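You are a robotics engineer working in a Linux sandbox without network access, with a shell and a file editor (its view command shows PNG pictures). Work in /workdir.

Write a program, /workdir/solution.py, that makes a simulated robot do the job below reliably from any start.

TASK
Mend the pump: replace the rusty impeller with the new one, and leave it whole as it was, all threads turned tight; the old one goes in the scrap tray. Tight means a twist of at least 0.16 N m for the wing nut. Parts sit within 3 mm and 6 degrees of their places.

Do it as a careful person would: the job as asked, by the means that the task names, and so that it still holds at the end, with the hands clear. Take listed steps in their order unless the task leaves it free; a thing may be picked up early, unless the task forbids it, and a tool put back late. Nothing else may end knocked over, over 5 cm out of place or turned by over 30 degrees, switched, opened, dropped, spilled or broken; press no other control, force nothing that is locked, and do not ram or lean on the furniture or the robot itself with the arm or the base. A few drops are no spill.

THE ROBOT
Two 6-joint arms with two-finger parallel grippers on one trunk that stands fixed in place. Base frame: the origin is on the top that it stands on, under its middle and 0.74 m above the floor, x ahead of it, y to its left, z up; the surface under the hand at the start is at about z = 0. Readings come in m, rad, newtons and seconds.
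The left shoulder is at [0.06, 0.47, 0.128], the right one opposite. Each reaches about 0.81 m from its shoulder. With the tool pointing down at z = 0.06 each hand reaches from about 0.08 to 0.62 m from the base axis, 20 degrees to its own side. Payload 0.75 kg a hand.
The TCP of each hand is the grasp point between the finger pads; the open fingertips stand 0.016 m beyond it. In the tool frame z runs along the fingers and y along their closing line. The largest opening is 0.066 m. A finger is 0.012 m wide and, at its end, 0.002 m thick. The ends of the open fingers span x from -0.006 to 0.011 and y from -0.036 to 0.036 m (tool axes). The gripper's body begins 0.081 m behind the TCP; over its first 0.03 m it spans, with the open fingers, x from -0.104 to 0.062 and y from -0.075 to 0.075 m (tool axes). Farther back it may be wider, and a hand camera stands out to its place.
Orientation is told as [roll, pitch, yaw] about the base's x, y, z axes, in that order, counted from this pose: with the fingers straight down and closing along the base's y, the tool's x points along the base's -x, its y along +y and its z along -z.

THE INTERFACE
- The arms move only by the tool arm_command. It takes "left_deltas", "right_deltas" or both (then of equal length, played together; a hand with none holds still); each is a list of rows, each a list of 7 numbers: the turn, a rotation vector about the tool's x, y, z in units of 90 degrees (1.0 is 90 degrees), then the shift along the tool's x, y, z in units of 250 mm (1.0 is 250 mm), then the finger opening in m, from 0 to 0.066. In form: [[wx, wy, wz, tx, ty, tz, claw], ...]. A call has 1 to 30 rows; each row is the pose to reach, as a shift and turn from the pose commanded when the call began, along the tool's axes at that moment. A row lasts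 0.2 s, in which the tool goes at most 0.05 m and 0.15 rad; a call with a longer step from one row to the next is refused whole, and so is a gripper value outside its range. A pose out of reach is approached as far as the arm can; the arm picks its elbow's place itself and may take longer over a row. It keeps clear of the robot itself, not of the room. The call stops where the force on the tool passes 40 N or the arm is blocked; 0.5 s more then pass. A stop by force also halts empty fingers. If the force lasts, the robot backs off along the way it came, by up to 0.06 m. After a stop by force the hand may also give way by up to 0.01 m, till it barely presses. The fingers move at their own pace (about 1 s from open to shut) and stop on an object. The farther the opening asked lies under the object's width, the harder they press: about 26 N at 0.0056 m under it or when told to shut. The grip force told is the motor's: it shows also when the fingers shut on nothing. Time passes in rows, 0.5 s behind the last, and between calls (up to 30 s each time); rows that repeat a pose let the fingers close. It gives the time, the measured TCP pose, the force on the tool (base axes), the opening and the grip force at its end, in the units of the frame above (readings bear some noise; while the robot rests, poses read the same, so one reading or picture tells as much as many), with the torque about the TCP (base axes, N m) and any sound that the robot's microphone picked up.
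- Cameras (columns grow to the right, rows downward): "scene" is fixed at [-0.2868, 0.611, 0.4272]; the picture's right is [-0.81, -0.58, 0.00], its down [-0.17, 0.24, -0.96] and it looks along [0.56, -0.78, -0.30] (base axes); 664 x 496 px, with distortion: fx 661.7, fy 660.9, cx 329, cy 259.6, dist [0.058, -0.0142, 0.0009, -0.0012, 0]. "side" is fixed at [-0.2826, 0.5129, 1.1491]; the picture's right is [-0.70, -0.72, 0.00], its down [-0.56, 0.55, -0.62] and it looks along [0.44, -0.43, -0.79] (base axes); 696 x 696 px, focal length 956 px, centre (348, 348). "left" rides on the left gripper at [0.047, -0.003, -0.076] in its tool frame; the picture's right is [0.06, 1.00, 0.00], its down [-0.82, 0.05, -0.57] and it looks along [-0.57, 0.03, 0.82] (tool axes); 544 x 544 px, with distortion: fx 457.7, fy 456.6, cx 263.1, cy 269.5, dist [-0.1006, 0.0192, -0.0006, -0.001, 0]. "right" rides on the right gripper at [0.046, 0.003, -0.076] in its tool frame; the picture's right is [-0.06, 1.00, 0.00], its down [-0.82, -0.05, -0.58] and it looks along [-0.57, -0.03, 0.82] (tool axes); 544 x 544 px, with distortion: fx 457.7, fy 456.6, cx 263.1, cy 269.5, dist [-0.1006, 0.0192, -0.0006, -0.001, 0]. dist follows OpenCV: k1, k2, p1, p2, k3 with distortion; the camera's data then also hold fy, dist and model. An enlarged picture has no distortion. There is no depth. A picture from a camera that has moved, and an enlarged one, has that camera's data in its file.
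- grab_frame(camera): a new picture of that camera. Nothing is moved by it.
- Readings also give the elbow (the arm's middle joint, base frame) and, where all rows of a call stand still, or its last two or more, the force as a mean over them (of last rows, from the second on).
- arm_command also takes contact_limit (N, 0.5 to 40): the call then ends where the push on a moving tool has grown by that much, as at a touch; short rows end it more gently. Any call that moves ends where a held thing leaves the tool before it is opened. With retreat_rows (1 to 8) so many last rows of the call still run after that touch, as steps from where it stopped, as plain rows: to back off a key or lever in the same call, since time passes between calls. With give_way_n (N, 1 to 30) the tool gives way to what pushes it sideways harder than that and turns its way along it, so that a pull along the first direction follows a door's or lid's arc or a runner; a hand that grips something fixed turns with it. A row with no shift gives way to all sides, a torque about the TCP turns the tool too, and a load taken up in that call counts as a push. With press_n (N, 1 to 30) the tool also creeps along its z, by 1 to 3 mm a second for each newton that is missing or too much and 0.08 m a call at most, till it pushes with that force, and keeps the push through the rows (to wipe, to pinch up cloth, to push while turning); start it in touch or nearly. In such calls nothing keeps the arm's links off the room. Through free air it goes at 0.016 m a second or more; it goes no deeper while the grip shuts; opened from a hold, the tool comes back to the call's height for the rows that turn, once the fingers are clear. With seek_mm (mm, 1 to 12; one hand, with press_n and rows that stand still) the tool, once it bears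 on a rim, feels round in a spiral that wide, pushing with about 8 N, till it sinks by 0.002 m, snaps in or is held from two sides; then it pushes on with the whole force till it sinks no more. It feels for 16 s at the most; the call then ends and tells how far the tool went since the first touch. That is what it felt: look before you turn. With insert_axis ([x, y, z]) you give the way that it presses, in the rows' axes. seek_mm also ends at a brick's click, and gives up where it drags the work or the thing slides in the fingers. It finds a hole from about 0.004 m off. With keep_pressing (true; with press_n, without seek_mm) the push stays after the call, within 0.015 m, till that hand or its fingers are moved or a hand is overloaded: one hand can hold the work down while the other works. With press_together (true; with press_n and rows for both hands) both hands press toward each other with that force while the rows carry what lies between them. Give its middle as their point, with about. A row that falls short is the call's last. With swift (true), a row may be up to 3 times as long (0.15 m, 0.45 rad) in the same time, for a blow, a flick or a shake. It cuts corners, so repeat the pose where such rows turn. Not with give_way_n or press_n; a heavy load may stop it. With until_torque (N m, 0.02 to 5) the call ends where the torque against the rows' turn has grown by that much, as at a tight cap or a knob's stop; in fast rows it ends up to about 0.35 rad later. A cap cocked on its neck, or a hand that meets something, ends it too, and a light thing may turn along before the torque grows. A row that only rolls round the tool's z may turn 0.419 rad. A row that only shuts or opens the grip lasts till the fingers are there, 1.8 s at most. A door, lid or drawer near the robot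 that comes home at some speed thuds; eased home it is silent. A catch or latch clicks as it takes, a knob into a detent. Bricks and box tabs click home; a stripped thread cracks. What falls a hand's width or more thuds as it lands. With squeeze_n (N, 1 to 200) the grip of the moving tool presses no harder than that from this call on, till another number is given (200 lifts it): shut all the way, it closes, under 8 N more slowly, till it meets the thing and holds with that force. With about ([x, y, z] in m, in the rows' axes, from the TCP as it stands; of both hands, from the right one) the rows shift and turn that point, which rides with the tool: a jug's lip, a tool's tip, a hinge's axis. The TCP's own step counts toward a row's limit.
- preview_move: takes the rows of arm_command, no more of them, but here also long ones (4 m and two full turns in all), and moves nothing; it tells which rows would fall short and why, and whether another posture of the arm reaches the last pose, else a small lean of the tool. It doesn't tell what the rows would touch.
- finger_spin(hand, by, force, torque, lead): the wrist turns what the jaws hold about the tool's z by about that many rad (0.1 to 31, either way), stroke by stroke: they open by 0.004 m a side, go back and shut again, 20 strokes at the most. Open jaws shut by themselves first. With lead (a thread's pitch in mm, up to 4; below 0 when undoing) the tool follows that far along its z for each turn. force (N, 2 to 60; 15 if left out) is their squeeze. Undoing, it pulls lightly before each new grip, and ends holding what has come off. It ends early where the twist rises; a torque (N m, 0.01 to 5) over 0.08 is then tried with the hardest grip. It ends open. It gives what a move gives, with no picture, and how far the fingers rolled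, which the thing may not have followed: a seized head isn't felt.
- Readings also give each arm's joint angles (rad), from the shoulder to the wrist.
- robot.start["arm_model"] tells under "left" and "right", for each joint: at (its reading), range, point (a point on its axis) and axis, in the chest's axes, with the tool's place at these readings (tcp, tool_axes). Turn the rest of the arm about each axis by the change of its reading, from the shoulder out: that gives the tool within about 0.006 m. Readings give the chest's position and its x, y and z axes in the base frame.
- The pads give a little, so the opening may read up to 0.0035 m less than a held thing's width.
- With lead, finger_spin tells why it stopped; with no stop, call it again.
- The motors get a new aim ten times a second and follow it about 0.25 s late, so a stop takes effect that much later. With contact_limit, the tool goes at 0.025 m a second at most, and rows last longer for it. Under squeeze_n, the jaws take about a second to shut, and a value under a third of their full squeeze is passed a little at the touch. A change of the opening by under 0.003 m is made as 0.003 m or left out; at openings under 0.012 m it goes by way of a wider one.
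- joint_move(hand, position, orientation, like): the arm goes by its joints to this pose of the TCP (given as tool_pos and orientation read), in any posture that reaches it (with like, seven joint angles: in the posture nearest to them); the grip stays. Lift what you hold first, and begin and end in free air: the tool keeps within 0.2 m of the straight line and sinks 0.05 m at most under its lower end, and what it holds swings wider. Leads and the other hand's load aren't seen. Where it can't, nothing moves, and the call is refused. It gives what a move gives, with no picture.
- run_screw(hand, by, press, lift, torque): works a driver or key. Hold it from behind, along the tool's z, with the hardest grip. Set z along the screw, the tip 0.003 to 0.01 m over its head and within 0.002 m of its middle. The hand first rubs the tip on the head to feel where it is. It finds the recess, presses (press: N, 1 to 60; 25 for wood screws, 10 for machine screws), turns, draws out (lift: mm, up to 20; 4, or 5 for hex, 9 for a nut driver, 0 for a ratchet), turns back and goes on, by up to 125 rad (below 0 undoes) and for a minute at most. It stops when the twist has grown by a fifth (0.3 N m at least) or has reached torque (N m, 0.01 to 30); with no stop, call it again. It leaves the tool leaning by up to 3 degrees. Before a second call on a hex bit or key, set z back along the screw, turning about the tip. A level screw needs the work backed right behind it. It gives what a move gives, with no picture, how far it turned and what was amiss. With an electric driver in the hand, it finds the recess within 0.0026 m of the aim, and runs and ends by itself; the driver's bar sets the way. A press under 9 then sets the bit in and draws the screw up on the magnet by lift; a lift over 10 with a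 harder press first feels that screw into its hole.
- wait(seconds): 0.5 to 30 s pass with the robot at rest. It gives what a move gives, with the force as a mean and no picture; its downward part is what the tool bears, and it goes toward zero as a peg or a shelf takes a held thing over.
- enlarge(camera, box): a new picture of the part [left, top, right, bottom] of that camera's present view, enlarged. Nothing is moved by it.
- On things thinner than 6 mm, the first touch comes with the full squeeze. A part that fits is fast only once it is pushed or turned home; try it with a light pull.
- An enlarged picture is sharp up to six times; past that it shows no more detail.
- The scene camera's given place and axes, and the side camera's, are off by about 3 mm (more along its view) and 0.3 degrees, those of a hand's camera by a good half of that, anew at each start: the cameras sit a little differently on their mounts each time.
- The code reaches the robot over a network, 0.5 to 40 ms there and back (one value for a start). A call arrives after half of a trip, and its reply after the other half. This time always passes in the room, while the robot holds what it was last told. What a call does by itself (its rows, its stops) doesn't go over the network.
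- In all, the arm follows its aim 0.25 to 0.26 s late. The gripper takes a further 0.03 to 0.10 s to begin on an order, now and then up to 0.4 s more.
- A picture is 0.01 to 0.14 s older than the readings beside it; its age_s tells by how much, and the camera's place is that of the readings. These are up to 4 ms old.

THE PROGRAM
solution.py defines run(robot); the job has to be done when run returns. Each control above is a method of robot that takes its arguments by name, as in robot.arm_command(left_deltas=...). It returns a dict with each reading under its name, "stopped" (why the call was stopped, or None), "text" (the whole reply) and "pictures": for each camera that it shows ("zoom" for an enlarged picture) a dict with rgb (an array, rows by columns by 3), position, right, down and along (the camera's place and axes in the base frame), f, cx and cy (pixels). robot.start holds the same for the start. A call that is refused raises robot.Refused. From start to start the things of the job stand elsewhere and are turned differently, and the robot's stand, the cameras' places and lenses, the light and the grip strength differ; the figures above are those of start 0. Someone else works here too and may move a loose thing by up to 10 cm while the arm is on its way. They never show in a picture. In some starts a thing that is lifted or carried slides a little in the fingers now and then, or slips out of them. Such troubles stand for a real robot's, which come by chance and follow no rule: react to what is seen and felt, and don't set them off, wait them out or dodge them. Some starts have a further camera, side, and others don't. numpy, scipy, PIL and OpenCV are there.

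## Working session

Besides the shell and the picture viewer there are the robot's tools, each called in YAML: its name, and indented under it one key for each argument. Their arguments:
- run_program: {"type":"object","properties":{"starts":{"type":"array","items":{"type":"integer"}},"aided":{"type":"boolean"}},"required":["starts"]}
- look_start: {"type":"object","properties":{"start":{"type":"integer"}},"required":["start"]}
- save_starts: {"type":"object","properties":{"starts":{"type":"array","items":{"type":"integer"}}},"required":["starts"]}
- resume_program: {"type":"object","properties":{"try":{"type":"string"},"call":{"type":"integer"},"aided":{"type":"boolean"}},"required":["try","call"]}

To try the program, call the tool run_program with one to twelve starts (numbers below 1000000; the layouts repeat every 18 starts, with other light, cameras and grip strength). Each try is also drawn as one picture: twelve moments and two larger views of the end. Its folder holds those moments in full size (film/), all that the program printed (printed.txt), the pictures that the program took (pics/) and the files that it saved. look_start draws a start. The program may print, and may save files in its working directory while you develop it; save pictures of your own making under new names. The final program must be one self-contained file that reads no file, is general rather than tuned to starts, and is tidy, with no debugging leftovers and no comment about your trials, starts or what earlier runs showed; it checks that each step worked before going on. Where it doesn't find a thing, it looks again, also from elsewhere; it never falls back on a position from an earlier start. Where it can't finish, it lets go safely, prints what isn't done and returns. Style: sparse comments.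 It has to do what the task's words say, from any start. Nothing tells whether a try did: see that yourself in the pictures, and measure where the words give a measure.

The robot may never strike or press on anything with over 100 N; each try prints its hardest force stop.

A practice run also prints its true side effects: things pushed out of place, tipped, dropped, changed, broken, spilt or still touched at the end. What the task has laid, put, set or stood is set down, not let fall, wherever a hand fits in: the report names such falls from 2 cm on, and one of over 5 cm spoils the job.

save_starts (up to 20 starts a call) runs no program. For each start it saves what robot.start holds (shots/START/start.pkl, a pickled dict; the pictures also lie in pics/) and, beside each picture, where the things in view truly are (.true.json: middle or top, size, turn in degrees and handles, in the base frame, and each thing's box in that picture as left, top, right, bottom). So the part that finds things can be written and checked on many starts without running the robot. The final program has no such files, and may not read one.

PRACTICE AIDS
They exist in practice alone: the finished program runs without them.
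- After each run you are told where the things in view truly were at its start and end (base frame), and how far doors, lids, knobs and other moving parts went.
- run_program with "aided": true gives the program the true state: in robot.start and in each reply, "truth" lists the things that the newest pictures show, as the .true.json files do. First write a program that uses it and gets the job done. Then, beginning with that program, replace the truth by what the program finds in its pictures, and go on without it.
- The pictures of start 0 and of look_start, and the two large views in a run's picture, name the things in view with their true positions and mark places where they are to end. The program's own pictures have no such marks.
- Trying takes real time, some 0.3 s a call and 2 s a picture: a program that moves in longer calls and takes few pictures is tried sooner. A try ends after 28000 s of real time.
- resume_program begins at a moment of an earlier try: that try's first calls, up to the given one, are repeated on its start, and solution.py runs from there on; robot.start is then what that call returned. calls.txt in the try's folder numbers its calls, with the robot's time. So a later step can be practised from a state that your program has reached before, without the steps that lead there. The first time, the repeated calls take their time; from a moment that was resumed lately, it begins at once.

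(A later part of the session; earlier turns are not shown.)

```bash
cd /workdir; ls; ls src dev runs; cat src/a_head.py src/b_mesh.py
```

```text
dev
pics
runs
shots
solution.py
src
start0
v
dev:
G.json
L.py
an1.py
an2.py
base0.py
cam0.py
fits1.pkl
fits2.pkl
geo.py
kin0.py
kin1.py
mont.py
t1.out
t1.py
t2.py
t3.py
t4.py
t5.py

runs:
002_start3
003_start0
004_start0
005_start0
006_start0
007_start0
008_start0
008_start1
008_start7
009_start13
009_start16
009_start8
010_start16
011_start0
011_start1
011_start12
011_start7
012_start0

src:
a_head.py
b_mesh.py
d_vision.py
"""Replace a pump's impeller.

Every part has a small mesh model whose edges are fitted to the pictures. The same fits calibrate
the arms, whose readings are some millimetres and degrees off, and show how a part sits in the fingers.
"""
import cv2
import numpy as np
from scipy.spatial.transform import Rotation

MM = 1e-3
DEG = np.pi / 180
DOWN = np.diag([-1.0, 1.0, -1.0])


class Trouble(Exception):
    """A step could not be done."""


# ---------------------------------------------------------------- poses

def rot(vector):
    return cv2.Rodrigues(np.asarray(vector, float))[0]


def rotvec(R):
    return Rotation.from_matrix(R[:3, :3]).as_rotvec()


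def frame(p=(0, 0, 0), R=np.eye(3)):
    M = np.eye(4)
    M[:3, :3], M[:3, 3] = R, p
    return M


def upright(p, yaw=0.0):
    return frame(p, rot([0, 0, yaw]))


def pointing_down(p, yaw=0.0):
    return frame(p, rot([0, 0, yaw]) @ DOWN)


def inv(M):
    return frame(-M[:3, :3].T @ M[:3, 3], M[:3, :3].T)


def carry(M, points):
    return np.asarray(points) @ M[:3, :3].T + M[:3, 3]


def nudge(M, d):
    """M shifted by d[:3] and turned by d[3:] about its own origin, in the parent's axes."""
    return frame(M[:3, 3] + d[:3], rot(d[3:]) @ M[:3, :3])


def lift(M, height):
    return nudge(M, np.array([0, 0, height, 0, 0, 0]))


def gap(A, B):
    """The nudge that takes B to A."""
    return np.r_[A[:3, 3] - B[:3, 3], rotvec(A[:3, :3] @ B[:3, :3].T)]


def heading(M):
    """Turn about the vertical, of an upright part or of a hand that points down."""
    return np.arctan2(-M[0, 1], M[1, 1])


def lean(M):
    return np.arccos(np.clip(M[2, 2], -1, 1))


def wrap(angle, period=2 * np.pi):
    return (angle + period / 2) % period - period / 2


def unit(v):
    return v / np.maximum(np.linalg.norm(v, axis=-1, keepdims=True), 1e-12)


# ---------------------------------------------------------------- part models (mm)

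def lathe(profile, at=(0, 0), n=32, phase=0.0):
    a = np.arange(n) * 2 * np.pi / n + phase
    return np.array([np.c_[at[0] + r * np.cos(a), at[1] + r * np.sin(a), np.full(n, z)] for r, z in profile])


def prism(*layers):
    """Stack of (outline, height), closed at both ends."""
    rings = [np.c_[outline, np.full(len(outline), z)] for outline, z in layers]
    return np.array([rings[0] * 0 + rings[0].mean(0)] + rings + [rings[-1] * 0 + rings[-1].mean(0)])


def rounded(half_x, half_y, radius, at=(0, 0)):
    a = np.linspace(0, np.pi / 2, 6)
    corner = np.c_[half_x - radius + radius * np.cos(a), half_y - radius + radius * np.sin(a)]
    half = np.vstack([corner, corner[::-1] * [-1, 1]])
    return np.vstack([half, -half]) + at


def turned(solid, angle):
    return solid @ rot([0, 0, angle]).T


class Model:
    """Triangles of some lofted solids, and points along all their edges."""

    def __init__(self, solids, step, period=2 * np.pi, creases=True):
        self.period = period
        faces, edges, normals, base = [], [], [], 0
        for solid in solids:
            m, n = solid.shape[:2]
            k = base + np.arange(m * n).reshape(m, n)
            k1 = np.roll(k, -1, 1)
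            beside = np.roll(solid, -1, 1)
            area = np.cross(beside[1:] - solid[:-1], solid[1:] - beside[:-1])
            outward = unit(area) * np.sign(np.sum(area * (solid[:-1] + beside[1:] - 2 * solid.mean((0, 1)))))
            faces += [np.stack([k[:-1], k1[:-1], k1[1:]], -1), np.stack([k[:-1], k1[1:], k[1:]], -1)]
            edges += [np.stack([k[1:-1], k1[1:-1]], -1), np.stack([k[:-1], k[1:]], -1)]
            normals += [np.stack([outward[:-1], outward[1:]], 2), np.stack([np.roll(outward, 1, 1), outward], 2)]
            base += m * n
        self.vertices = np.vstack([s.reshape(-1, 3) for s in solids]) * MM
        corners = self.vertices[np.vstack([f.reshape(-1, 3) for f in faces])]
        area = np.cross(corners[:, 1] - corners[:, 0], corners[:, 2] - corners[:, 0])
        self.triangles = corners[np.linalg.norm(area, axis=1) > 1e-10]
        edges = np.vstack([e.reshape(-1, 2) for e in edges])
        normals = np.vstack([x.reshape(-1, 2, 3) for x in normals])
        bend = np.sum(normals[:, 0] * normals[:, 1], 1)
        span = self.vertices[edges[:, 1]] - self.vertices[edges[:, 0]]
        length = np.linalg.norm(span, axis=1) * (bend < 0.9999)
        count = np.diff(np.floor(np.r_[0, np.cumsum(length)] / (step * MM))).astype(int)
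        which = np.repeat(np.arange(len(edges)), count)
        self.ends = edges[which]
        self.along = np.concatenate([(np.arange(c) + 0.5) / c for c in count if c])
        self.points = self.vertices[self.ends[:, 0]] + self.along[:, None] * span[which]
        self.tangents = unit(span[which])
        self.normals = normals[which]
        self.sharp = (bend[which] < np.cos(32 * DEG)) & creases
```

```bash
cd /workdir; cat src/d_vision.py; cat dev/L.py dev/geo.py dev/G.json
```

```text
# ---------------------------------------------------------------- pictures

class View:
    """A picture, the camera's pose, and what is known to stand in the way."""

    def __init__(self, picture, pose=None):
        self.rgb = np.ascontiguousarray(picture["rgb"], np.uint8)
        axes = np.array([picture["right"], picture["down"], picture["along"]]).T
        self.pose = frame(picture["position"], Rotation.from_matrix(axes).as_matrix()) if pose is None else pose
        self.focal = np.array([picture["f"], picture.get("fy", picture["f"])])
        self.centre = np.array([picture["cx"], picture["cy"]])
        self.dist = np.array(picture.get("dist", np.zeros(5)), float)
        self.size = np.array(self.rgb.shape[1::-1])
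        self.blockers = []
        self.lab = cv2.cvtColor(cv2.GaussianBlur(self.rgb.astype(np.float32) / 255, (0, 0), 0.8), cv2.COLOR_RGB2Lab)
        tones = np.dstack([20 * np.sqrt(self.lab[..., 0] + 4), 2 * cv2.GaussianBlur(self.lab[..., 1:], (0, 0), 0.8)])
        gx, gy = (cv2.Sobel(tones, cv2.CV_32F, *d, scale=1 / 8) for d in ((1, 0), (0, 1)))
        self.tensor = np.dstack([(gx * gx).sum(2), (gx * gy).sum(2), (gy * gy).sum(2)])
        self.maps = {}

    def project(self, points):
        X = (points - self.pose[:3, 3]) @ self.pose[:3, :3]
        depth = np.maximum(X[..., 2], 1e-3)
        x, y = np.clip(X[..., 0] / depth, -1.2, 1.2), np.clip(X[..., 1] / depth, -1.2, 1.2)
        k1, k2, p1, p2, k3 = self.dist
        r2 = x * x + y * y
        s = 1 + r2 * (k1 + r2 * (k2 + r2 * k3))
        return np.stack([x * s + 2 * p1 * x * y + p2 * (r2 + 2 * x * x),
                         y * s + 2 * p2 * x * y + p1 * (r2 + 2 * y * y)], -1) * self.focal + self.centre

    def inside(self, uv, margin=3):
        return np.all((uv > margin) & (uv < self.size - 1 - margin), -1)

    def scale(self, point):
        """Pixels per metre at this point."""
        return self.focal[0] / max((point - self.pose[:3, 3]) @ self.pose[:3, 2], 0.02)

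    def hidden(self, points, things, slack=0.7 * MM):
        eye = self.pose[:3, 3]
        rays = (points - eye).astype(np.float32)
        limit = 1 + slack / np.linalg.norm(rays, axis=1, keepdims=True)
        out = np.zeros(len(points), bool)
        for model, pose in things:
            corners = carry(pose, model.triangles) - eye
            sides = np.cross(np.roll(corners, 1, 1), np.roll(corners, 2, 1))
            volume = np.sum(sides[:, 0] * corners[:, 0], 1)
            keep = np.abs(volume) > 1e-13
            sides = (sides[keep] / volume[keep, None, None]).astype(np.float32)
            for i in range(0, len(rays), 128):
                a, b, c = (rays[i:i + 128] @ sides[:, j].T for j in range(3))
                out[i:i + 128] |= np.any((np.minimum(np.minimum(a, b), c) >= 0) & (a + b + c > limit[i:i + 128]), 1)
        return out

    def outline(self, model, pose, whole=False):
        """Indices of the model's edge points that show, and a weight for each."""
        points = carry(pose, model.points)
        normals = model.normals @ pose[:3, :3].T
        facing = np.einsum("nkj,nj->nk", normals, self.pose[:3, 3] - points) > 0
        contour = facing[:, 0] != facing[:, 1]
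        shown = contour | (model.sharp & facing[:, 0])
        if not whole:
            shown &= self.inside(self.project(points))
        index = np.flatnonzero(shown)
        raised = points[index] + 0.15 * MM * unit(normals[index].sum(1))
        index = index[~self.hidden(raised, [(model, pose)] + ([] if whole else self.blockers))]
        return index, np.where(contour[index], 1.0, 0.6)

    def edge_lines(self, model, pose, index):
        points = carry(pose, model.points[index])
        uv = self.project(points)
        along = unit(self.project(points + 0.2 * MM * model.tangents[index] @ pose[:3, :3].T) - uv)
        return points, uv, along[:, ::-1] * [1, -1]

    @staticmethod
    def edginess(tensor, nx, ny):
        across = np.maximum(tensor[..., 0] * nx * nx + 2 * tensor[..., 1] * nx * ny + tensor[..., 2] * ny * ny, 0)
        return np.sqrt(across), (across / (tensor[..., 0] + tensor[..., 2] + 0.3)) ** 3

    def edge_maps(self, reach):
        """For each of twelve directions: how much more edge lies within reach pixels than is usual there."""
        if reach not in self.maps:
            maps = []
            for a in np.arange(12) * np.pi / 12:
                strength, aligned = self.edginess(self.tensor, np.float32(np.cos(a)), np.float32(np.sin(a)))
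                near = cv2.dilate(aligned * strength / (strength + 5), np.ones((2 * reach - 1,) * 2, np.uint8))
                near = cv2.GaussianBlur(near, (0, 0), 0.6 * reach)
                maps.append(near - 0.5 * cv2.blur(near, (10 * reach + 1,) * 2))
            self.maps[reach] = np.array(maps)
        return self.maps[reach]

    def nearest_edges(self, uv, normal, reach):
        """Offset along each normal to the likeliest edge, and that edge's quality."""
        steps = np.arange(-np.ceil(reach) - 1, np.ceil(reach) + 1.1, 0.5)
        grid = (uv[:, None] + steps[:, None] * normal[:, None]).astype(np.float32)
        tensor = cv2.remap(self.tensor, grid[..., 0], grid[..., 1], cv2.INTER_LINEAR)
        strength, aligned = self.edginess(tensor, normal[:, :1], normal[:, 1:])
        before, at, after = strength[:, :-2], strength[:, 1:-1], strength[:, 2:]
        quality = aligned[:, 1:-1] * at / (at + 4) * (at >= before) * (at > after)
        offset = steps[1:-1] + 0.25 * (after - before) / np.maximum(2 * at - before - after, 1e-6)
        best = np.argmax(quality * np.exp(-(steps[1:-1] / reach) ** 2), 1)
        rows = np.arange(len(uv))
        quality = quality[rows, best]
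        return np.where(quality > 0, offset[rows, best], 0), quality


class Fit:
    """A model's pose, refined on a picture's edges. The prior is a pose and a spread for each of its six nudges."""

    def __init__(self, view, model, pose, prior, spread, reaches=(6, 4, 3, 2, 1.5, 1.5)):
        self.pose, self.score, self.share, self.information = pose, 0.0, 0.0, np.zeros((6, 6))
        stiffness = np.diag(1 / np.asarray(spread, float) ** 2)
        for i, reach in enumerate(reaches):
            if i % 3 == 0:
                index, weight = view.outline(model, self.pose)
                if len(index) < 20:
                    return
            points, uv, normal = view.edge_lines(model, self.pose, index)
            offset, quality = view.nearest_edges(uv, normal, reach)
            pull = np.stack([np.sum((view.project(points + 1e-5 * e) - uv) * normal, 1) for e in np.eye(3)], 1) / 1e-5
            J = np.c_[pull, np.cross(points - self.pose[:3, 3], pull)]
            back = gap(prior, self.pose)
            step = np.zeros(6)
            for _ in range(4):
                w = weight * quality / (1 + ((offset - J @ step) / (0.5 * reach)) ** 2) ** 2 / 4
                self.information = J.T @ (J * w[:, None])
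                step = np.linalg.solve(self.information + stiffness, J.T @ (w * offset) + stiffness @ back)
            self.pose = nudge(self.pose, step)
        miss = offset - J @ step
        self.score = np.sum(weight * quality * np.exp(-(miss / 1.2) ** 2)) / weight.sum()
        self.share = len(index) / max(len(view.outline(model, self.pose, whole=True)[0]), 1)
        self.count = len(index)


def locate(view, model, prior, reach, spread, turn=0.0, tries=5):
    """Best fit within reach (x, y, z) and turn of the prior pose."""
    scale = view.scale(prior[:3, 3])
    pixels = int(np.clip(round(scale * max(reach) / 9), 2, 6))
    step = 1.6 * pixels / scale
    axes = [np.linspace(-r, r, 2 * int(round(r / (step * s))) + 1) if r > step * s / 2 else [0.0]
            for r, s in zip(reach, (1, 1, 2))]
    shifts = np.stack(np.meshgrid(*axes), -1).reshape(-1, 3)
    radius = np.percentile(np.linalg.norm(model.points[:, :2], axis=1), 80)
    turn = min(turn, model.period / 2)
    count = int(round(turn * radius / step))
    maps = view.edge_maps(pixels)
    found = []
    for angle in np.arange(-count, count + 1) * turn / (count + 0.5):
        pose = frame(prior[:3, 3], prior[:3, :3] @ rot([0, 0, angle]))
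        index, weight = view.outline(model, pose)
        if len(index) < 20:
            continue
        index, weight = index[::len(index) // 200 + 1], weight[::len(index) // 200 + 1]
        points, _, normal = view.edge_lines(model, pose, index)
        bins = np.round(np.arctan2(normal[:, 1], normal[:, 0]) * 12 / np.pi).astype(int) % 12
        uv = np.clip(np.round(view.project((points + shifts[:, None]).astype(np.float32))), 0, view.size - 1).astype(int)
        score = maps[bins, uv[..., 1], uv[..., 0]] @ weight / weight.sum()
        found += [(score[i], frame(pose[:3, 3] + shifts[i], pose[:3, :3])) for i in np.argsort(-score)[:20]]
    starts = [prior]
    for _, pose in sorted(found, key=lambda f: -f[0]):
        if len(starts) <= tries and all(np.linalg.norm(gap(pose, s) * [1, 1, 0.5, 0, 0, radius]) > 1.5 * step for s in starts):
            starts.append(pose)
    fits = [Fit(view, model, s, prior, spread, (2 * pixels, 1.4 * pixels, pixels + 1, 3, 2, 1.5)) for s in starts]
    best = max(fits, key=lambda f: f.score)
    return Fit(view, model, best.pose, prior, spread, (3, 2, 1.5, 1.5))


import pickle,glob,time,json,sys,os
for _f in ('src/a_head.py','src/b_mesh.py','src/d_vision.py','dev/geo.py'): exec(open('/workdir/'+_f).read())
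np.set_printoptions(linewidth=200,suppress=True,precision=3)
def tool(r,h): return frame(r[h+'_tool_pos'],Rotation.from_euler('xyz',r[h+'_orientation']).as_matrix()@DOWN)
def overlay(view,items,s=2,box=None):
    im=cv2.resize(view.rgb[:,:,::-1],None,fx=s,fy=s,interpolation=cv2.INTER_CUBIC)
    for k,(m,p) in enumerate(items):
        b=view.blockers; view.blockers=[x for x in b if x[0] is not m]
        idx,w=view.outline(m,p); view.blockers=b
        for (u,v),ww in zip(view.project(carry(p,m.points[idx])),w):
            cv2.circle(im,(int(((u+.5)*s-.5)*16),int(((v+.5)*s-.5)*16)),14,[(0,0,255),(255,0,255),(0,255,0),(255,255,0)][k%4] if ww==1 else (255,80,0),-1,cv2.LINE_AA,4)
    return im if box is None else im[box[1]*s:box[3]*s,box[0]*s:box[2]*s]
def sheet(ims,cols,f='v/a.png',size=None):
    if size: ims=[cv2.resize(i,(size,int(size*i.shape[0]/i.shape[1])),interpolation=cv2.INTER_AREA) for i in ims]
    H=max(i.shape[0] for i in ims); W=max(i.shape[1] for i in ims)
    ims=[cv2.copyMakeBorder(i,0,H-i.shape[0],0,W-i.shape[1],0) for i in ims]
    while len(ims)%cols: ims.append(ims[0]*0)
    cv2.imwrite('/workdir/'+f,np.vstack([np.hstack(ims[i:i+cols]) for i in range(0,len(ims),cols)]))
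def things(t): return t['things'] if isinstance(t,dict) else t
G=dict(fa2=-28,fb2=28,fi2=6,fo2=27,cw=11,cy=69,cr=7,px=55,py=60,pr=10,pz=6,bx=44,by=49,wr=7,wz=7.2,mr=40,mz=58,tx=56,ty=20,tz0=16,tz1=50,hr=44,hz0=68,hz1=96,
 lw=11,ly=69,lr=7,lz0=84,oy=-22,oz=82,orad=10.5,ox=78,ox2=85,ohex=13,ob=7,ox3=100,
 cz0=96.3,cz1=102,cc=1.0,nr=15,ni=11.5,nz=126,nc=1.0,br=16,bz0=119,bz1=123.5,
 ur=8.3,uz=12,uc=0.8,ui=4.3,wt=1.7,w0x=7,w0z=2,w1x=14,w1z=7.5,w2x=19.5,w2z=15,w3z=19.5,w4x=16,w4z=22,w5x=11.3,w5z=20.3,w6x=6.5,w6z=12,
 fa0=-2,fb0=8,fz0=16,fi0=0,fo0=1.5,fa1=-24,fb1=18,fi1=3.8,fo1=20)
def body(g):
    g=type('g',(),g)
    along_x=lambda s:s[...,[2,0,1]]
    S=[prism((rounded(g.px,g.py,g.pr),0),(rounded(g.px,g.py,g.pr),g.pz)),
       lathe([(0,5),(g.mr,5),(g.mr,g.mz),(25,g.mz),(25,g.hz0)]),
       prism((rounded(10,g.ty,2,(10-g.tx,0)),g.tz0),(rounded(10,g.ty,2,(10-g.tx,0)),g.tz1)),
       lathe([(0,g.hz0),(g.hr,g.hz0),(g.hr,g.hz1),(0,g.hz1)],n=48),
       along_x(lathe([(0,20),(g.orad,20),(g.orad,g.ox+1)],(g.oy,g.oz),24)),
       along_x(lathe([(0,g.ox),(g.ohex,g.ox),(g.ohex,g.ox2),(0,g.ox2)],(g.oy,g.oz),6,g.__dict__.get('ph',0))),
       along_x(lathe([(g.ob,g.ox2-1),(g.ob,g.ox3),(0,g.ox3)],(g.oy,g.oz),24))]
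    for s in (1,-1):
        o=rounded(g.lw,17,g.lr,(0,s*(g.ly-17))); S.append(prism((o,g.lz0),(o,g.hz1-.2)))
        for t in (1,-1): S.append(lathe([(g.wr,5),(g.wr,g.wz),(0,g.wz)],(t*g.bx,s*g.by),20))
    return S
def eared(radius,half,reach,corner):
    a0=np.arccos(half/radius); a=np.linspace(-a0,a0,21)
    side=np.vstack([radius*np.c_[np.cos(a),np.sin(a)],rounded(half,reach,corner)[:12]])
    return np.vstack([side,-side])
def cover(g):
    g=type('g',(),g)
    o=eared(44,g.cw,g.cy,g.cr); o2=eared(44-g.cc,g.cw-g.cc,g.cy-g.cc,g.cr-g.cc)
    return [prism((o,g.cz0),(o,102-g.cc),(o2,102)),
       lathe([(g.nr,100),(g.nr,g.bz0),(g.br,g.bz0+g.br-g.nr),(g.br,g.bz1-g.br+g.nr),(g.nr,g.bz1),(g.nr,g.nz-g.nc),(g.nr-g.nc,g.nz),(g.ni,g.nz),(g.ni,100)])]
def nut(g):
    g=type('g',(),g)
    w=np.array([(g.w0x,g.w0z),(g.w1x,g.w1z),(g.w2x,g.w2z),(g.w2x,g.w3z),(g.w4x,g.w4z),(g.w5x,g.w5z),(g.w6x,g.w6z)])
    W=prism((w,-g.wt),(w,g.wt))[...,[0,2,1]]
    return [lathe([(g.ui,0),(g.ur,0),(g.ur,g.uz-g.uc),(g.ur-g.uc,g.uz),(g.ui,g.uz),(g.ui,0)],n=24),W,turned(W,np.pi)]
def closed(g): return body(g)+cover(g)+[s+[0,y,g['cz1']] for s in nut(g) for y in (58,-58)]
def fingers(g,w):
    g=type('g',(),g); h=w*500
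    box=lambda a,b,i,o:np.array([(a,h+i),(b,h+i),(b,h+o),(a,h+o)])
    F=prism((box(g.fa0,g.fb0,g.fi0,g.fo0),g.fz0),(box(g.fa1,g.fb1,g.fi1,g.fo1),-28),(box(g.fa2,g.fb2,g.fi2,g.fo2),-45))
    return [F,F*[1,-1,1]]

if os.path.exists('/workdir/dev/G.json'): G.update(json.load(open('/workdir/dev/G.json')))
def bundle(build,obs,free,step,reaches,spread,save=True):
    """obs: list of [view,pose,args]; refines G[free] and the poses"""
    for reach in reaches:
        H=np.zeros((len(free),)*2); b=np.zeros(len(free)); keep=[]; cache={}; sc=[]
        for o in obs:
            v,pose,args=o[:3]
            if args not in cache:
                m=Model(build(G,*args),step,creases=build is not fingers); dV=[]
                for k in free:
                    g=dict(G); g[k]+=0.01; V=np.vstack([s.reshape(-1,3) for s in build(g,*args)])*MM-m.vertices
                    dV.append((V[m.ends[:,0]]*(1-m.along[:,None])+V[m.ends[:,1]]*m.along[:,None])/0.01)
                cache[args]=(m,np.array(dV))
            m,dV=cache[args]
            idx,wt=v.outline(m,pose); pts,uv,nrm=v.edge_lines(m,pose,idx); off,q=v.nearest_edges(uv,nrm,reach)
            pull=np.stack([np.sum((v.project(pts+1e-5*e)-uv)*nrm,1) for e in np.eye(3)],1)/1e-5
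            J=np.c_[pull,np.cross(pts-pose[:3,3],pull)]; Jg=np.einsum('knj,nj->nk',dV[:,idx]@pose[:3,:3].T,pull)
            w=wt*q/(1+(off/(0.6*reach))**2)**2; sc.append(np.sum(wt*q*np.exp(-(off/1.2)**2))/wt.sum())
            S=np.diag(1/np.array(spread)**2); A=J.T@(J*w[:,None])+S; B=J.T@(Jg*w[:,None]); c=J.T@(w*off)+(S@gap(o[3],pose) if len(o)>3 else 0)
            Ai=np.linalg.inv(A); H+=Jg.T@(Jg*w[:,None])-B.T@Ai@B; b+=Jg.T@(w*off)-B.T@Ai@c; keep.append((Ai,B,c))
        d=np.linalg.solve(H+np.eye(len(free))*2,b)
        for k,x in zip(free,d): G[k]+=x
        for o,(Ai,B,c) in zip(obs,keep): o[1]=nudge(o[1],Ai@(c-B@d))
    print('score %.3f'%np.mean(sc),' '.join('%s=%.2f'%(k,G[k]) for k in free))
    if save: json.dump(G,open('/workdir/dev/G.json','w'))
{"fa2": -28, "fb2": 27.929706365422096, "fi2": 6, "fo2": 27.398246757872744, "cw": 11, "cy": 69, "cr": 7.2, "px": 56, "py": 62, "pr": 10, "pz": 6, "bx": 44, "by": 50, "wr": 7, "wz": 7.5, "mr": 40, "mz": 58, "tx": 55.5, "ty": 20, "tz0": 19, "tz1": 49, "hr": 44, "hz0": 70, "hz1": 96, "lw": 11, "ly": 69, "lr": 10.5, "lz0": 83, "oy": -22, "oz": 84, "orad": 9.5, "ox": 75, "ox2": 80.5, "ohex": 11.8, "ob": 6.3, "ox3": 99, "cz0": 96, "cz1": 102, "cc": 1, "nr": 14.9, "ni": 10.8, "nz": 125.8, "nc": 0.5, "br": 16, "bz0": 121, "bz1": 124, "ur": 8.3, "uz": 11.2, "uc": 0.4, "ui": 4.1, "wt": 1.75, "w0x": 7, "w0z": 2.6314426398209507, "w1x": 13.247919379300653, "w1z": 5.298794106637434, "w2x": 19.396678163481084, "w2z": 13.83817905317442, "w3z": 19.13134071146241, "w4x": 16.067260732393954, "w4z": 22.332638254253787, "w5x": 10.931935859774523, "w5z": 20.130820584179634, "w6x": 6.5, "w6z": 11.842714018894034, "fa0": -1.3941791338838307, "fb0": 8.573756482135044, "fz0": 16, "fi0": 0.2295006901358913, "fo0": 1.9999264800834262, "fa1":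 -16.89543041298944, "fb1": 16.844386417047478, "fi1": 4.438071041183114, "fo1": 22.770499243006427}
```

```bash
cd /workdir; cat dev/kin0.py dev/kin1.py dev/cam0.py dev/mont.py; cat solution.py | tail -50
```

```text
import numpy as np, pickle, time
from scipy.spatial.transform import Rotation as Rot
R0=np.diag([-1.,1,-1])
J6=[0,1,3,4,5,6]
def T(R,p):
    M=np.eye(4); M[:3,:3]=R; M[:3,3]=p; return M
def rv(w): return Rot.from_rotvec(w).as_matrix()
def pose(r,h): return T(Rot.from_euler('xyz',r[h+'_orientation']).as_matrix()@R0,r[h+'_tool_pos'])
def down(p,yaw=0): return T(rv([0,0,yaw])@R0,p)
class Kin:
    def __init__(s,start,h):
        m=start['arm_model'][h]; c=np.array(start['chest position'])
        s.at=np.array(m['at'])[J6]; s.pt=np.array(m['point'])[J6]+[0,0,c[2]]; ax=np.array(m['axis'])[J6]; s.ax=ax/np.linalg.norm(ax,axis=1)[:,None]
        s.M=T(Rot.from_matrix(np.array(m['tool_axes']).T).as_matrix(),np.array(m['tcp'])+[0,0,c[2]])
    def fk(s,q,jac=False):
        A=np.eye(4); ax=[];pt=[]
        for i in range(6):
            ax.append(A[:3,:3]@s.ax[i]); pt.append(A[:3,:3]@s.pt[i]+A[:3,3])
            R=rv(s.ax[i]*(q[i]-s.at[i])); A=A@T(R,s.pt[i]-R@s.pt[i])
        M=A@s.M
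        if not jac: return M
        ax=np.array(ax); return M,np.vstack([np.cross(ax,M[:3,3]-np.array(pt)).T,ax.T])
    def ik(s,M,q):
        q=np.array(q,float)
        for i in range(100):
            C,J=s.fk(q,True); e=np.r_[M[:3,3]-C[:3,3],Rot.from_matrix(M[:3,:3]@C[:3,:3].T).as_rotvec()]
            if np.linalg.norm(e)<1e-7: break
            d=np.linalg.solve(J.T@J+1e-7*np.eye(6),J.T@e); q+=d*min(1,0.3/np.abs(d).max())
        return q
class Arm:
    def __init__(s,robot,h):
        s.robot=robot; s.h=h; s.r=robot.start; s.k=Kin(robot.start,h); s.g=0.066; s.cmd=pose(s.r,h); s.log=[]
    def q(s): return np.array(s.r[s.h+'_joint angles'])[J6]
    def rec(s,tag=''):
        s.log.append(dict(tag=tag,cmd=s.cmd.copy(),r={k:v for k,v in s.r.items() if k not in('pictures','truth')}))
    def show(s,tag=''):
        r=s.r;h=s.h
        print(tag,'t=%.1f'%r['time_s'],r[h+'_tool_pos'],r[h+'_orientation'],'F',r[h+'_contact_force'],'T',r[h+'_torque'],'w',r[h+'_width'],r[h+'_grip_force'],r['stopped'] or '')
    def jm(s,M):
        s.r=s.robot.joint_move(hand=s.h,position=M[:3,3].tolist(),orientation=Rot.from_matrix(M[:3,:3]@R0).as_euler('xyz').tolist()); s.cmd=M.copy(); s.rec('jm')
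    def rows(s,Ms,tag='',**kw):
        rows=[]
        for M in Ms:
            D=np.linalg.inv(s.cmd)@M
            rows.append([*(Rot.from_matrix(D[:3,:3]).as_rotvec()/(np.pi/2)).tolist(),*(D[:3,3]/0.25).tolist(),s.g])
        s.r=s.robot.arm_command(**{s.h+'_deltas':rows},**kw); s.cmd=Ms[-1].copy(); s.rec(tag)
    def line(s,M,tag='',v=0.03,w=0.12,hold=0,**kw):
        D=np.linalg.inv(s.cmd)@M; r=Rot.from_matrix(D[:3,:3]).as_rotvec()
        n=int(max(1,np.ceil(np.linalg.norm(D[:3,3])/v),np.ceil(np.linalg.norm(r)/w)))
        s.rows([s.cmd@T(rv(r*k/n),D[:3,3]*k/n) for k in range(1,n+1)]+[M]*hold,tag,**kw)
DB=np.array([5.3,12,6.5,2.5,3.5,6.5])*1e-3
TOL=np.array([1.0,1.5,2.5,2.5,2.5,6])*1e-3
def sag(q): return np.array([0,0.0185,0.015,0,-0.001,0])
def settle(a,M,n=6,v=0.03,**kw):
    qs=a.k.ik(M,a.q()); extra=np.zeros(6)
    for i in range(n):
        q=a.q(); e=qs-q
        C=pose(a.r,a.h)
        if i and np.linalg.norm(C[:3,3]-M[:3,3])<0.001 and np.abs(e).max()<0.012: break
        s=np.sign(e)*(np.abs(e)>TOL)
        if i: extra=np.where(s==sp,extra+0.7*e,0)*np.abs(s)
        sp=s
        qc=np.where(s!=0,qs+s*DB+extra,q)-sag(q)
        a.line(a.k.fk(qc),'settle',v=v,**kw)
    return i
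def zoom(robot,cam,P,half):
    d=robot.start['pictures'][cam]; X=np.array([d['right'],d['down'],d['along']])@(np.array(P)-d['position'])
    u=d['f']*X[0]/X[2]+d['cx']; v=d['f']*X[1]/X[2]+d['cy']; w=d['f']*half/X[2]
    return robot.enlarge(camera=cam,box=[int(u-w),int(v-w),int(u+w),int(v+w)])
def extra(r):
    return [l for l in r['text'].split('\n') if not l.startswith(('left_','right_','chest','time_s'))]
def tr(r,name):
    t=r.get('truth'); t=t['things'] if isinstance(t,dict) else t
    return [(x['centre'],x['yaw'],x['tilt']) for x in t if x['name']==name]
def roll(a,ang,dz=0,**kw):
    n=int(np.ceil(abs(ang)/0.4))
    rows=[[0,0,ang*k/n/(np.pi/2),0,0,0,a.g] for k in range(1,n+1)]
    a.r=a.robot.arm_command(**{a.h+'_deltas':rows},**kw); a.cmd=a.cmd@T(rv([0,0,ang]),[0,0,0])
def grip(a,g,**kw):
    a.g=g; a.rows([a.cmd],**kw)
CAM=np.array([0.047,0,-0.076]); 
def viewpose(P,dist,yaw,elev,up=0.0):
    """hand pose whose camera looks at P from dist; elev: angle of view from the vertical"""
    R=rv([0,0,yaw])@rv([0,np.radians(35-elev),0])@R0
    al=R@np.array([-0.57,0,0.82]); al=al/np.linalg.norm(al)
    R=rv([0,0,yaw])@rv([0,np.radians(35-elev-up),0])@R0
    return T(R,np.array(P)-al*dist-R@CAM)
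PICS=[]
def snap(a,tag=''):
    r=a.robot.grab_frame(camera=a.h); p=r['pictures'][a.h]
    PICS.append(dict(tag=tag,h=a.h,pic=p,r={k:v for k,v in a.r.items() if k not in('pictures','truth')},truth=r.get('truth'),cmd=a.cmd.copy()))
    return r
def reach(a,M):
    q=a.k.ik(M,a.q()); return np.linalg.norm(a.k.fk(q)-M)<1e-4 and q[2]>0.25 and abs(q[5])<3 and abs(q[3])<1.5 and -1.8<q[4]<2.15
def dump(robot): pickle.dump((PICS,robot.start),open('pics.pkl','wb'))
import numpy as np, cv2, json
def load(f):
    d=json.load(open(f[:-4]+'.json')); d={k:(np.array(v) if isinstance(v,list) else v) for k,v in d.items()}
    d['rgb']=cv2.imread(f)[:,:,::-1].copy(); return d
def proj(d,P,R=None,p=None):
    R=np.array([d['right'],d['down'],d['along']]) if R is None else R
    X=(np.array(P,float).reshape(-1,3)-(d['position'] if p is None else p))@R.T
    K=np.array([[d['f'],0,d['cx']],[0,d.get('fy',d['f']),d['cy']],[0,0,1]])
    return cv2.projectPoints(X,np.zeros(3),np.zeros(3),K,np.array(d.get('dist',np.zeros(5)),float))[0][:,0]
def circ(c,r,n=72):
    a=np.linspace(0,2*np.pi,n+1); return np.array(c)+r*np.c_[np.cos(a),np.sin(a),0*a]
def draw(im,uv,col=(0,0,255),s=1):
    cv2.polylines(im,[np.round(((uv+0.5)*s-0.5)*16).astype(np.int32)],False,col,1,cv2.LINE_AA,4)
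def rect(d,O,U,V,ur,vr,res=0.0002,grid=0.01):
    us=np.arange(ur[0],ur[1],res); vs=np.arange(vr[1],vr[0],-res); uu,vv=np.meshgrid(us,vs)
    P=np.array(O)+uu[...,None]*np.array(U)+vv[...,None]*np.array(V)
    R=np.array([d['right'],d['down'],d['along']]); X=(P-d['position'])@R.T; x=X[...,0]/X[...,2]; y=X[...,1]/X[...,2]
    k=d.get('dist',np.zeros(5)); r2=x*x+y*y; s=1+k[0]*r2+k[1]*r2*r2
    xd=x*s+2*k[2]*x*y+k[3]*(r2+2*x*x); yd=y*s+k[2]*(r2+2*y*y)+2*k[3]*x*y
    im=cv2.remap(d['rgb'][:,:,::-1].copy(),(d['f']*xd+d['cx']).astype('f4'),(d.get('fy',d['f'])*yd+d['cy']).astype('f4'),cv2.INTER_CUBIC)
    im=(255*(im/255.)**0.7).astype('u1')
    for u in np.arange(np.ceil(ur[0]/grid),ur[1]/grid)*grid:
        for v in np.arange(np.ceil(vr[0]/grid),vr[1]/grid)*grid:
            x=int(round((u-ur[0])/res)); y=int(round((vr[1]-v)/res)); cv2.drawMarker(im,(x,y),(0,0,255),cv2.MARKER_CROSS,5)
            if abs(v-vr[0])<grid*1.001: cv2.putText(im,'%d'%round(u*1000),(x-8,im.shape[0]-3),0,0.35,(255,0,0))
            if abs(u-ur[0])<grid*1.001: cv2.putText(im,'%d'%round(v*1000),(2,y+3),0,0.35,(255,0,0))
    return im
import sys,cv2,numpy as np,glob,os
# usage: mont.py out cols size files...
out,cols,size=sys.argv[1],int(sys.argv[2]),int(sys.argv[3]); ims=[]
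for f in sys.argv[4:]:
    im=cv2.imread(f); s=size/max(im.shape[:2]); im=cv2.resize(im,None,fx=s,fy=s,interpolation=cv2.INTER_AREA if s<1 else cv2.INTER_CUBIC)
    c=np.zeros((size,size,3),np.uint8); c[:im.shape[0],:im.shape[1]]=im[:size,:size]; cv2.putText(c,os.path.basename(f)[:-4],(3,size-6),0,0.45,(0,255,255),1); ims.append(c)
while len(ims)%cols: ims.append(np.zeros_like(ims[0]))
cv2.imwrite(out,np.vstack([np.hstack(ims[i:i+cols]) for i in range(0,len(ims),cols)]))
        s=np.sign(e)*(np.abs(e)>TOL)
        if i: extra=np.where(s==sp,extra+0.7*e,0)*np.abs(s)
        sp=s
        qc=np.where(s!=0,qs+s*DB+extra,q)-sag(q)
        a.line(a.k.fk(qc),'settle',v=v,**kw)
    return i
def zoom(robot,cam,P,half):
    d=robot.start['pictures'][cam]; X=np.array([d['right'],d['down'],d['along']])@(np.array(P)-d['position'])
    u=d['f']*X[0]/X[2]+d['cx']; v=d['f']*X[1]/X[2]+d['cy']; w=d['f']*half/X[2]
    return robot.enlarge(camera=cam,box=[int(u-w),int(v-w),int(u+w),int(v+w)])
def extra(r):
    return [l for l in r['text'].split('\n') if not l.startswith(('left_','right_','chest','time_s'))]
def tr(r,name):
    t=r.get('truth'); t=t['things'] if isinstance(t,dict) else t
    return [(x['centre'],x['yaw'],x['tilt']) for x in t if x['name']==name]
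def roll(a,ang,dz=0,**kw):
    n=int(np.ceil(abs(ang)/0.4))
    rows=[[0,0,ang*k/n/(np.pi/2),0,0,0,a.g] for k in range(1,n+1)]
    a.r=a.robot.arm_command(**{a.h+'_deltas':rows},**kw); a.cmd=a.cmd@T(rv([0,0,ang]),[0,0,0])
def grip(a,g,**kw):
    a.g=g; a.rows([a.cmd],**kw)
CAM=np.array([0.047,0,-0.076]); 
def viewpose(P,dist,yaw,elev,up=0.0):
    """hand pose whose camera looks at P from dist; elev: angle of view from the vertical"""
    R=rv([0,0,yaw])@rv([0,np.radians(35-elev),0])@R0
    al=R@np.array([-0.57,0,0.82]); al=al/np.linalg.norm(al)
    R=rv([0,0,yaw])@rv([0,np.radians(35-elev-up),0])@R0
    return T(R,np.array(P)-al*dist-R@CAM)
PICS=[]
def snap(a,tag=''):
    r=a.robot.grab_frame(camera=a.h); p=r['pictures'][a.h]
    PICS.append(dict(tag=tag,h=a.h,pic=p,r={k:v for k,v in a.r.items() if k not in('pictures','truth')},truth=r.get('truth'),cmd=a.cmd.copy()))
    return r
def reach(a,M):
    q=a.k.ik(M,a.q()); return np.linalg.norm(a.k.fk(q)-M)<1e-4 and q[2]>0.25 and abs(q[5])<3 and abs(q[3])<1.5 and -1.8<q[4]<2.15
def dump(robot): pickle.dump((PICS,robot.start),open('pics.pkl','wb'))
def run(robot):
    L=Arm(robot,'left'); L.jm(down([0.25,0.40,0.25]))
    a=Arm(robot,'right'); a.jm(down([0.28,-0.06,0.17]))
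    q=a.k.ik(a.cmd,a.q())
    for j,st,n in ((0,.001,30),(1,.0015,40),(2,.001,50),(3,.001,30),(4,.001,40)):
        for sg in (1,-1):
            out=[];q0=a.q(); oth=0
            for i in range(n):
                q[j]+=sg*st; p=a.q(); a.rows([a.k.fk(q)]); out.append(int(round((a.q()-p)[j]*1e3))); oth=oth+(np.abs(a.q()-p)>0.0005)
            print(j+1,sg,' '.join(map(str,out)),oth)
    out=[]
    for i in range(20):
        p=a.q(); a.rows([a.cmd]); out.append(np.round((a.q()-p)*1e3).astype(int))
    print(np.array(out).T)
```

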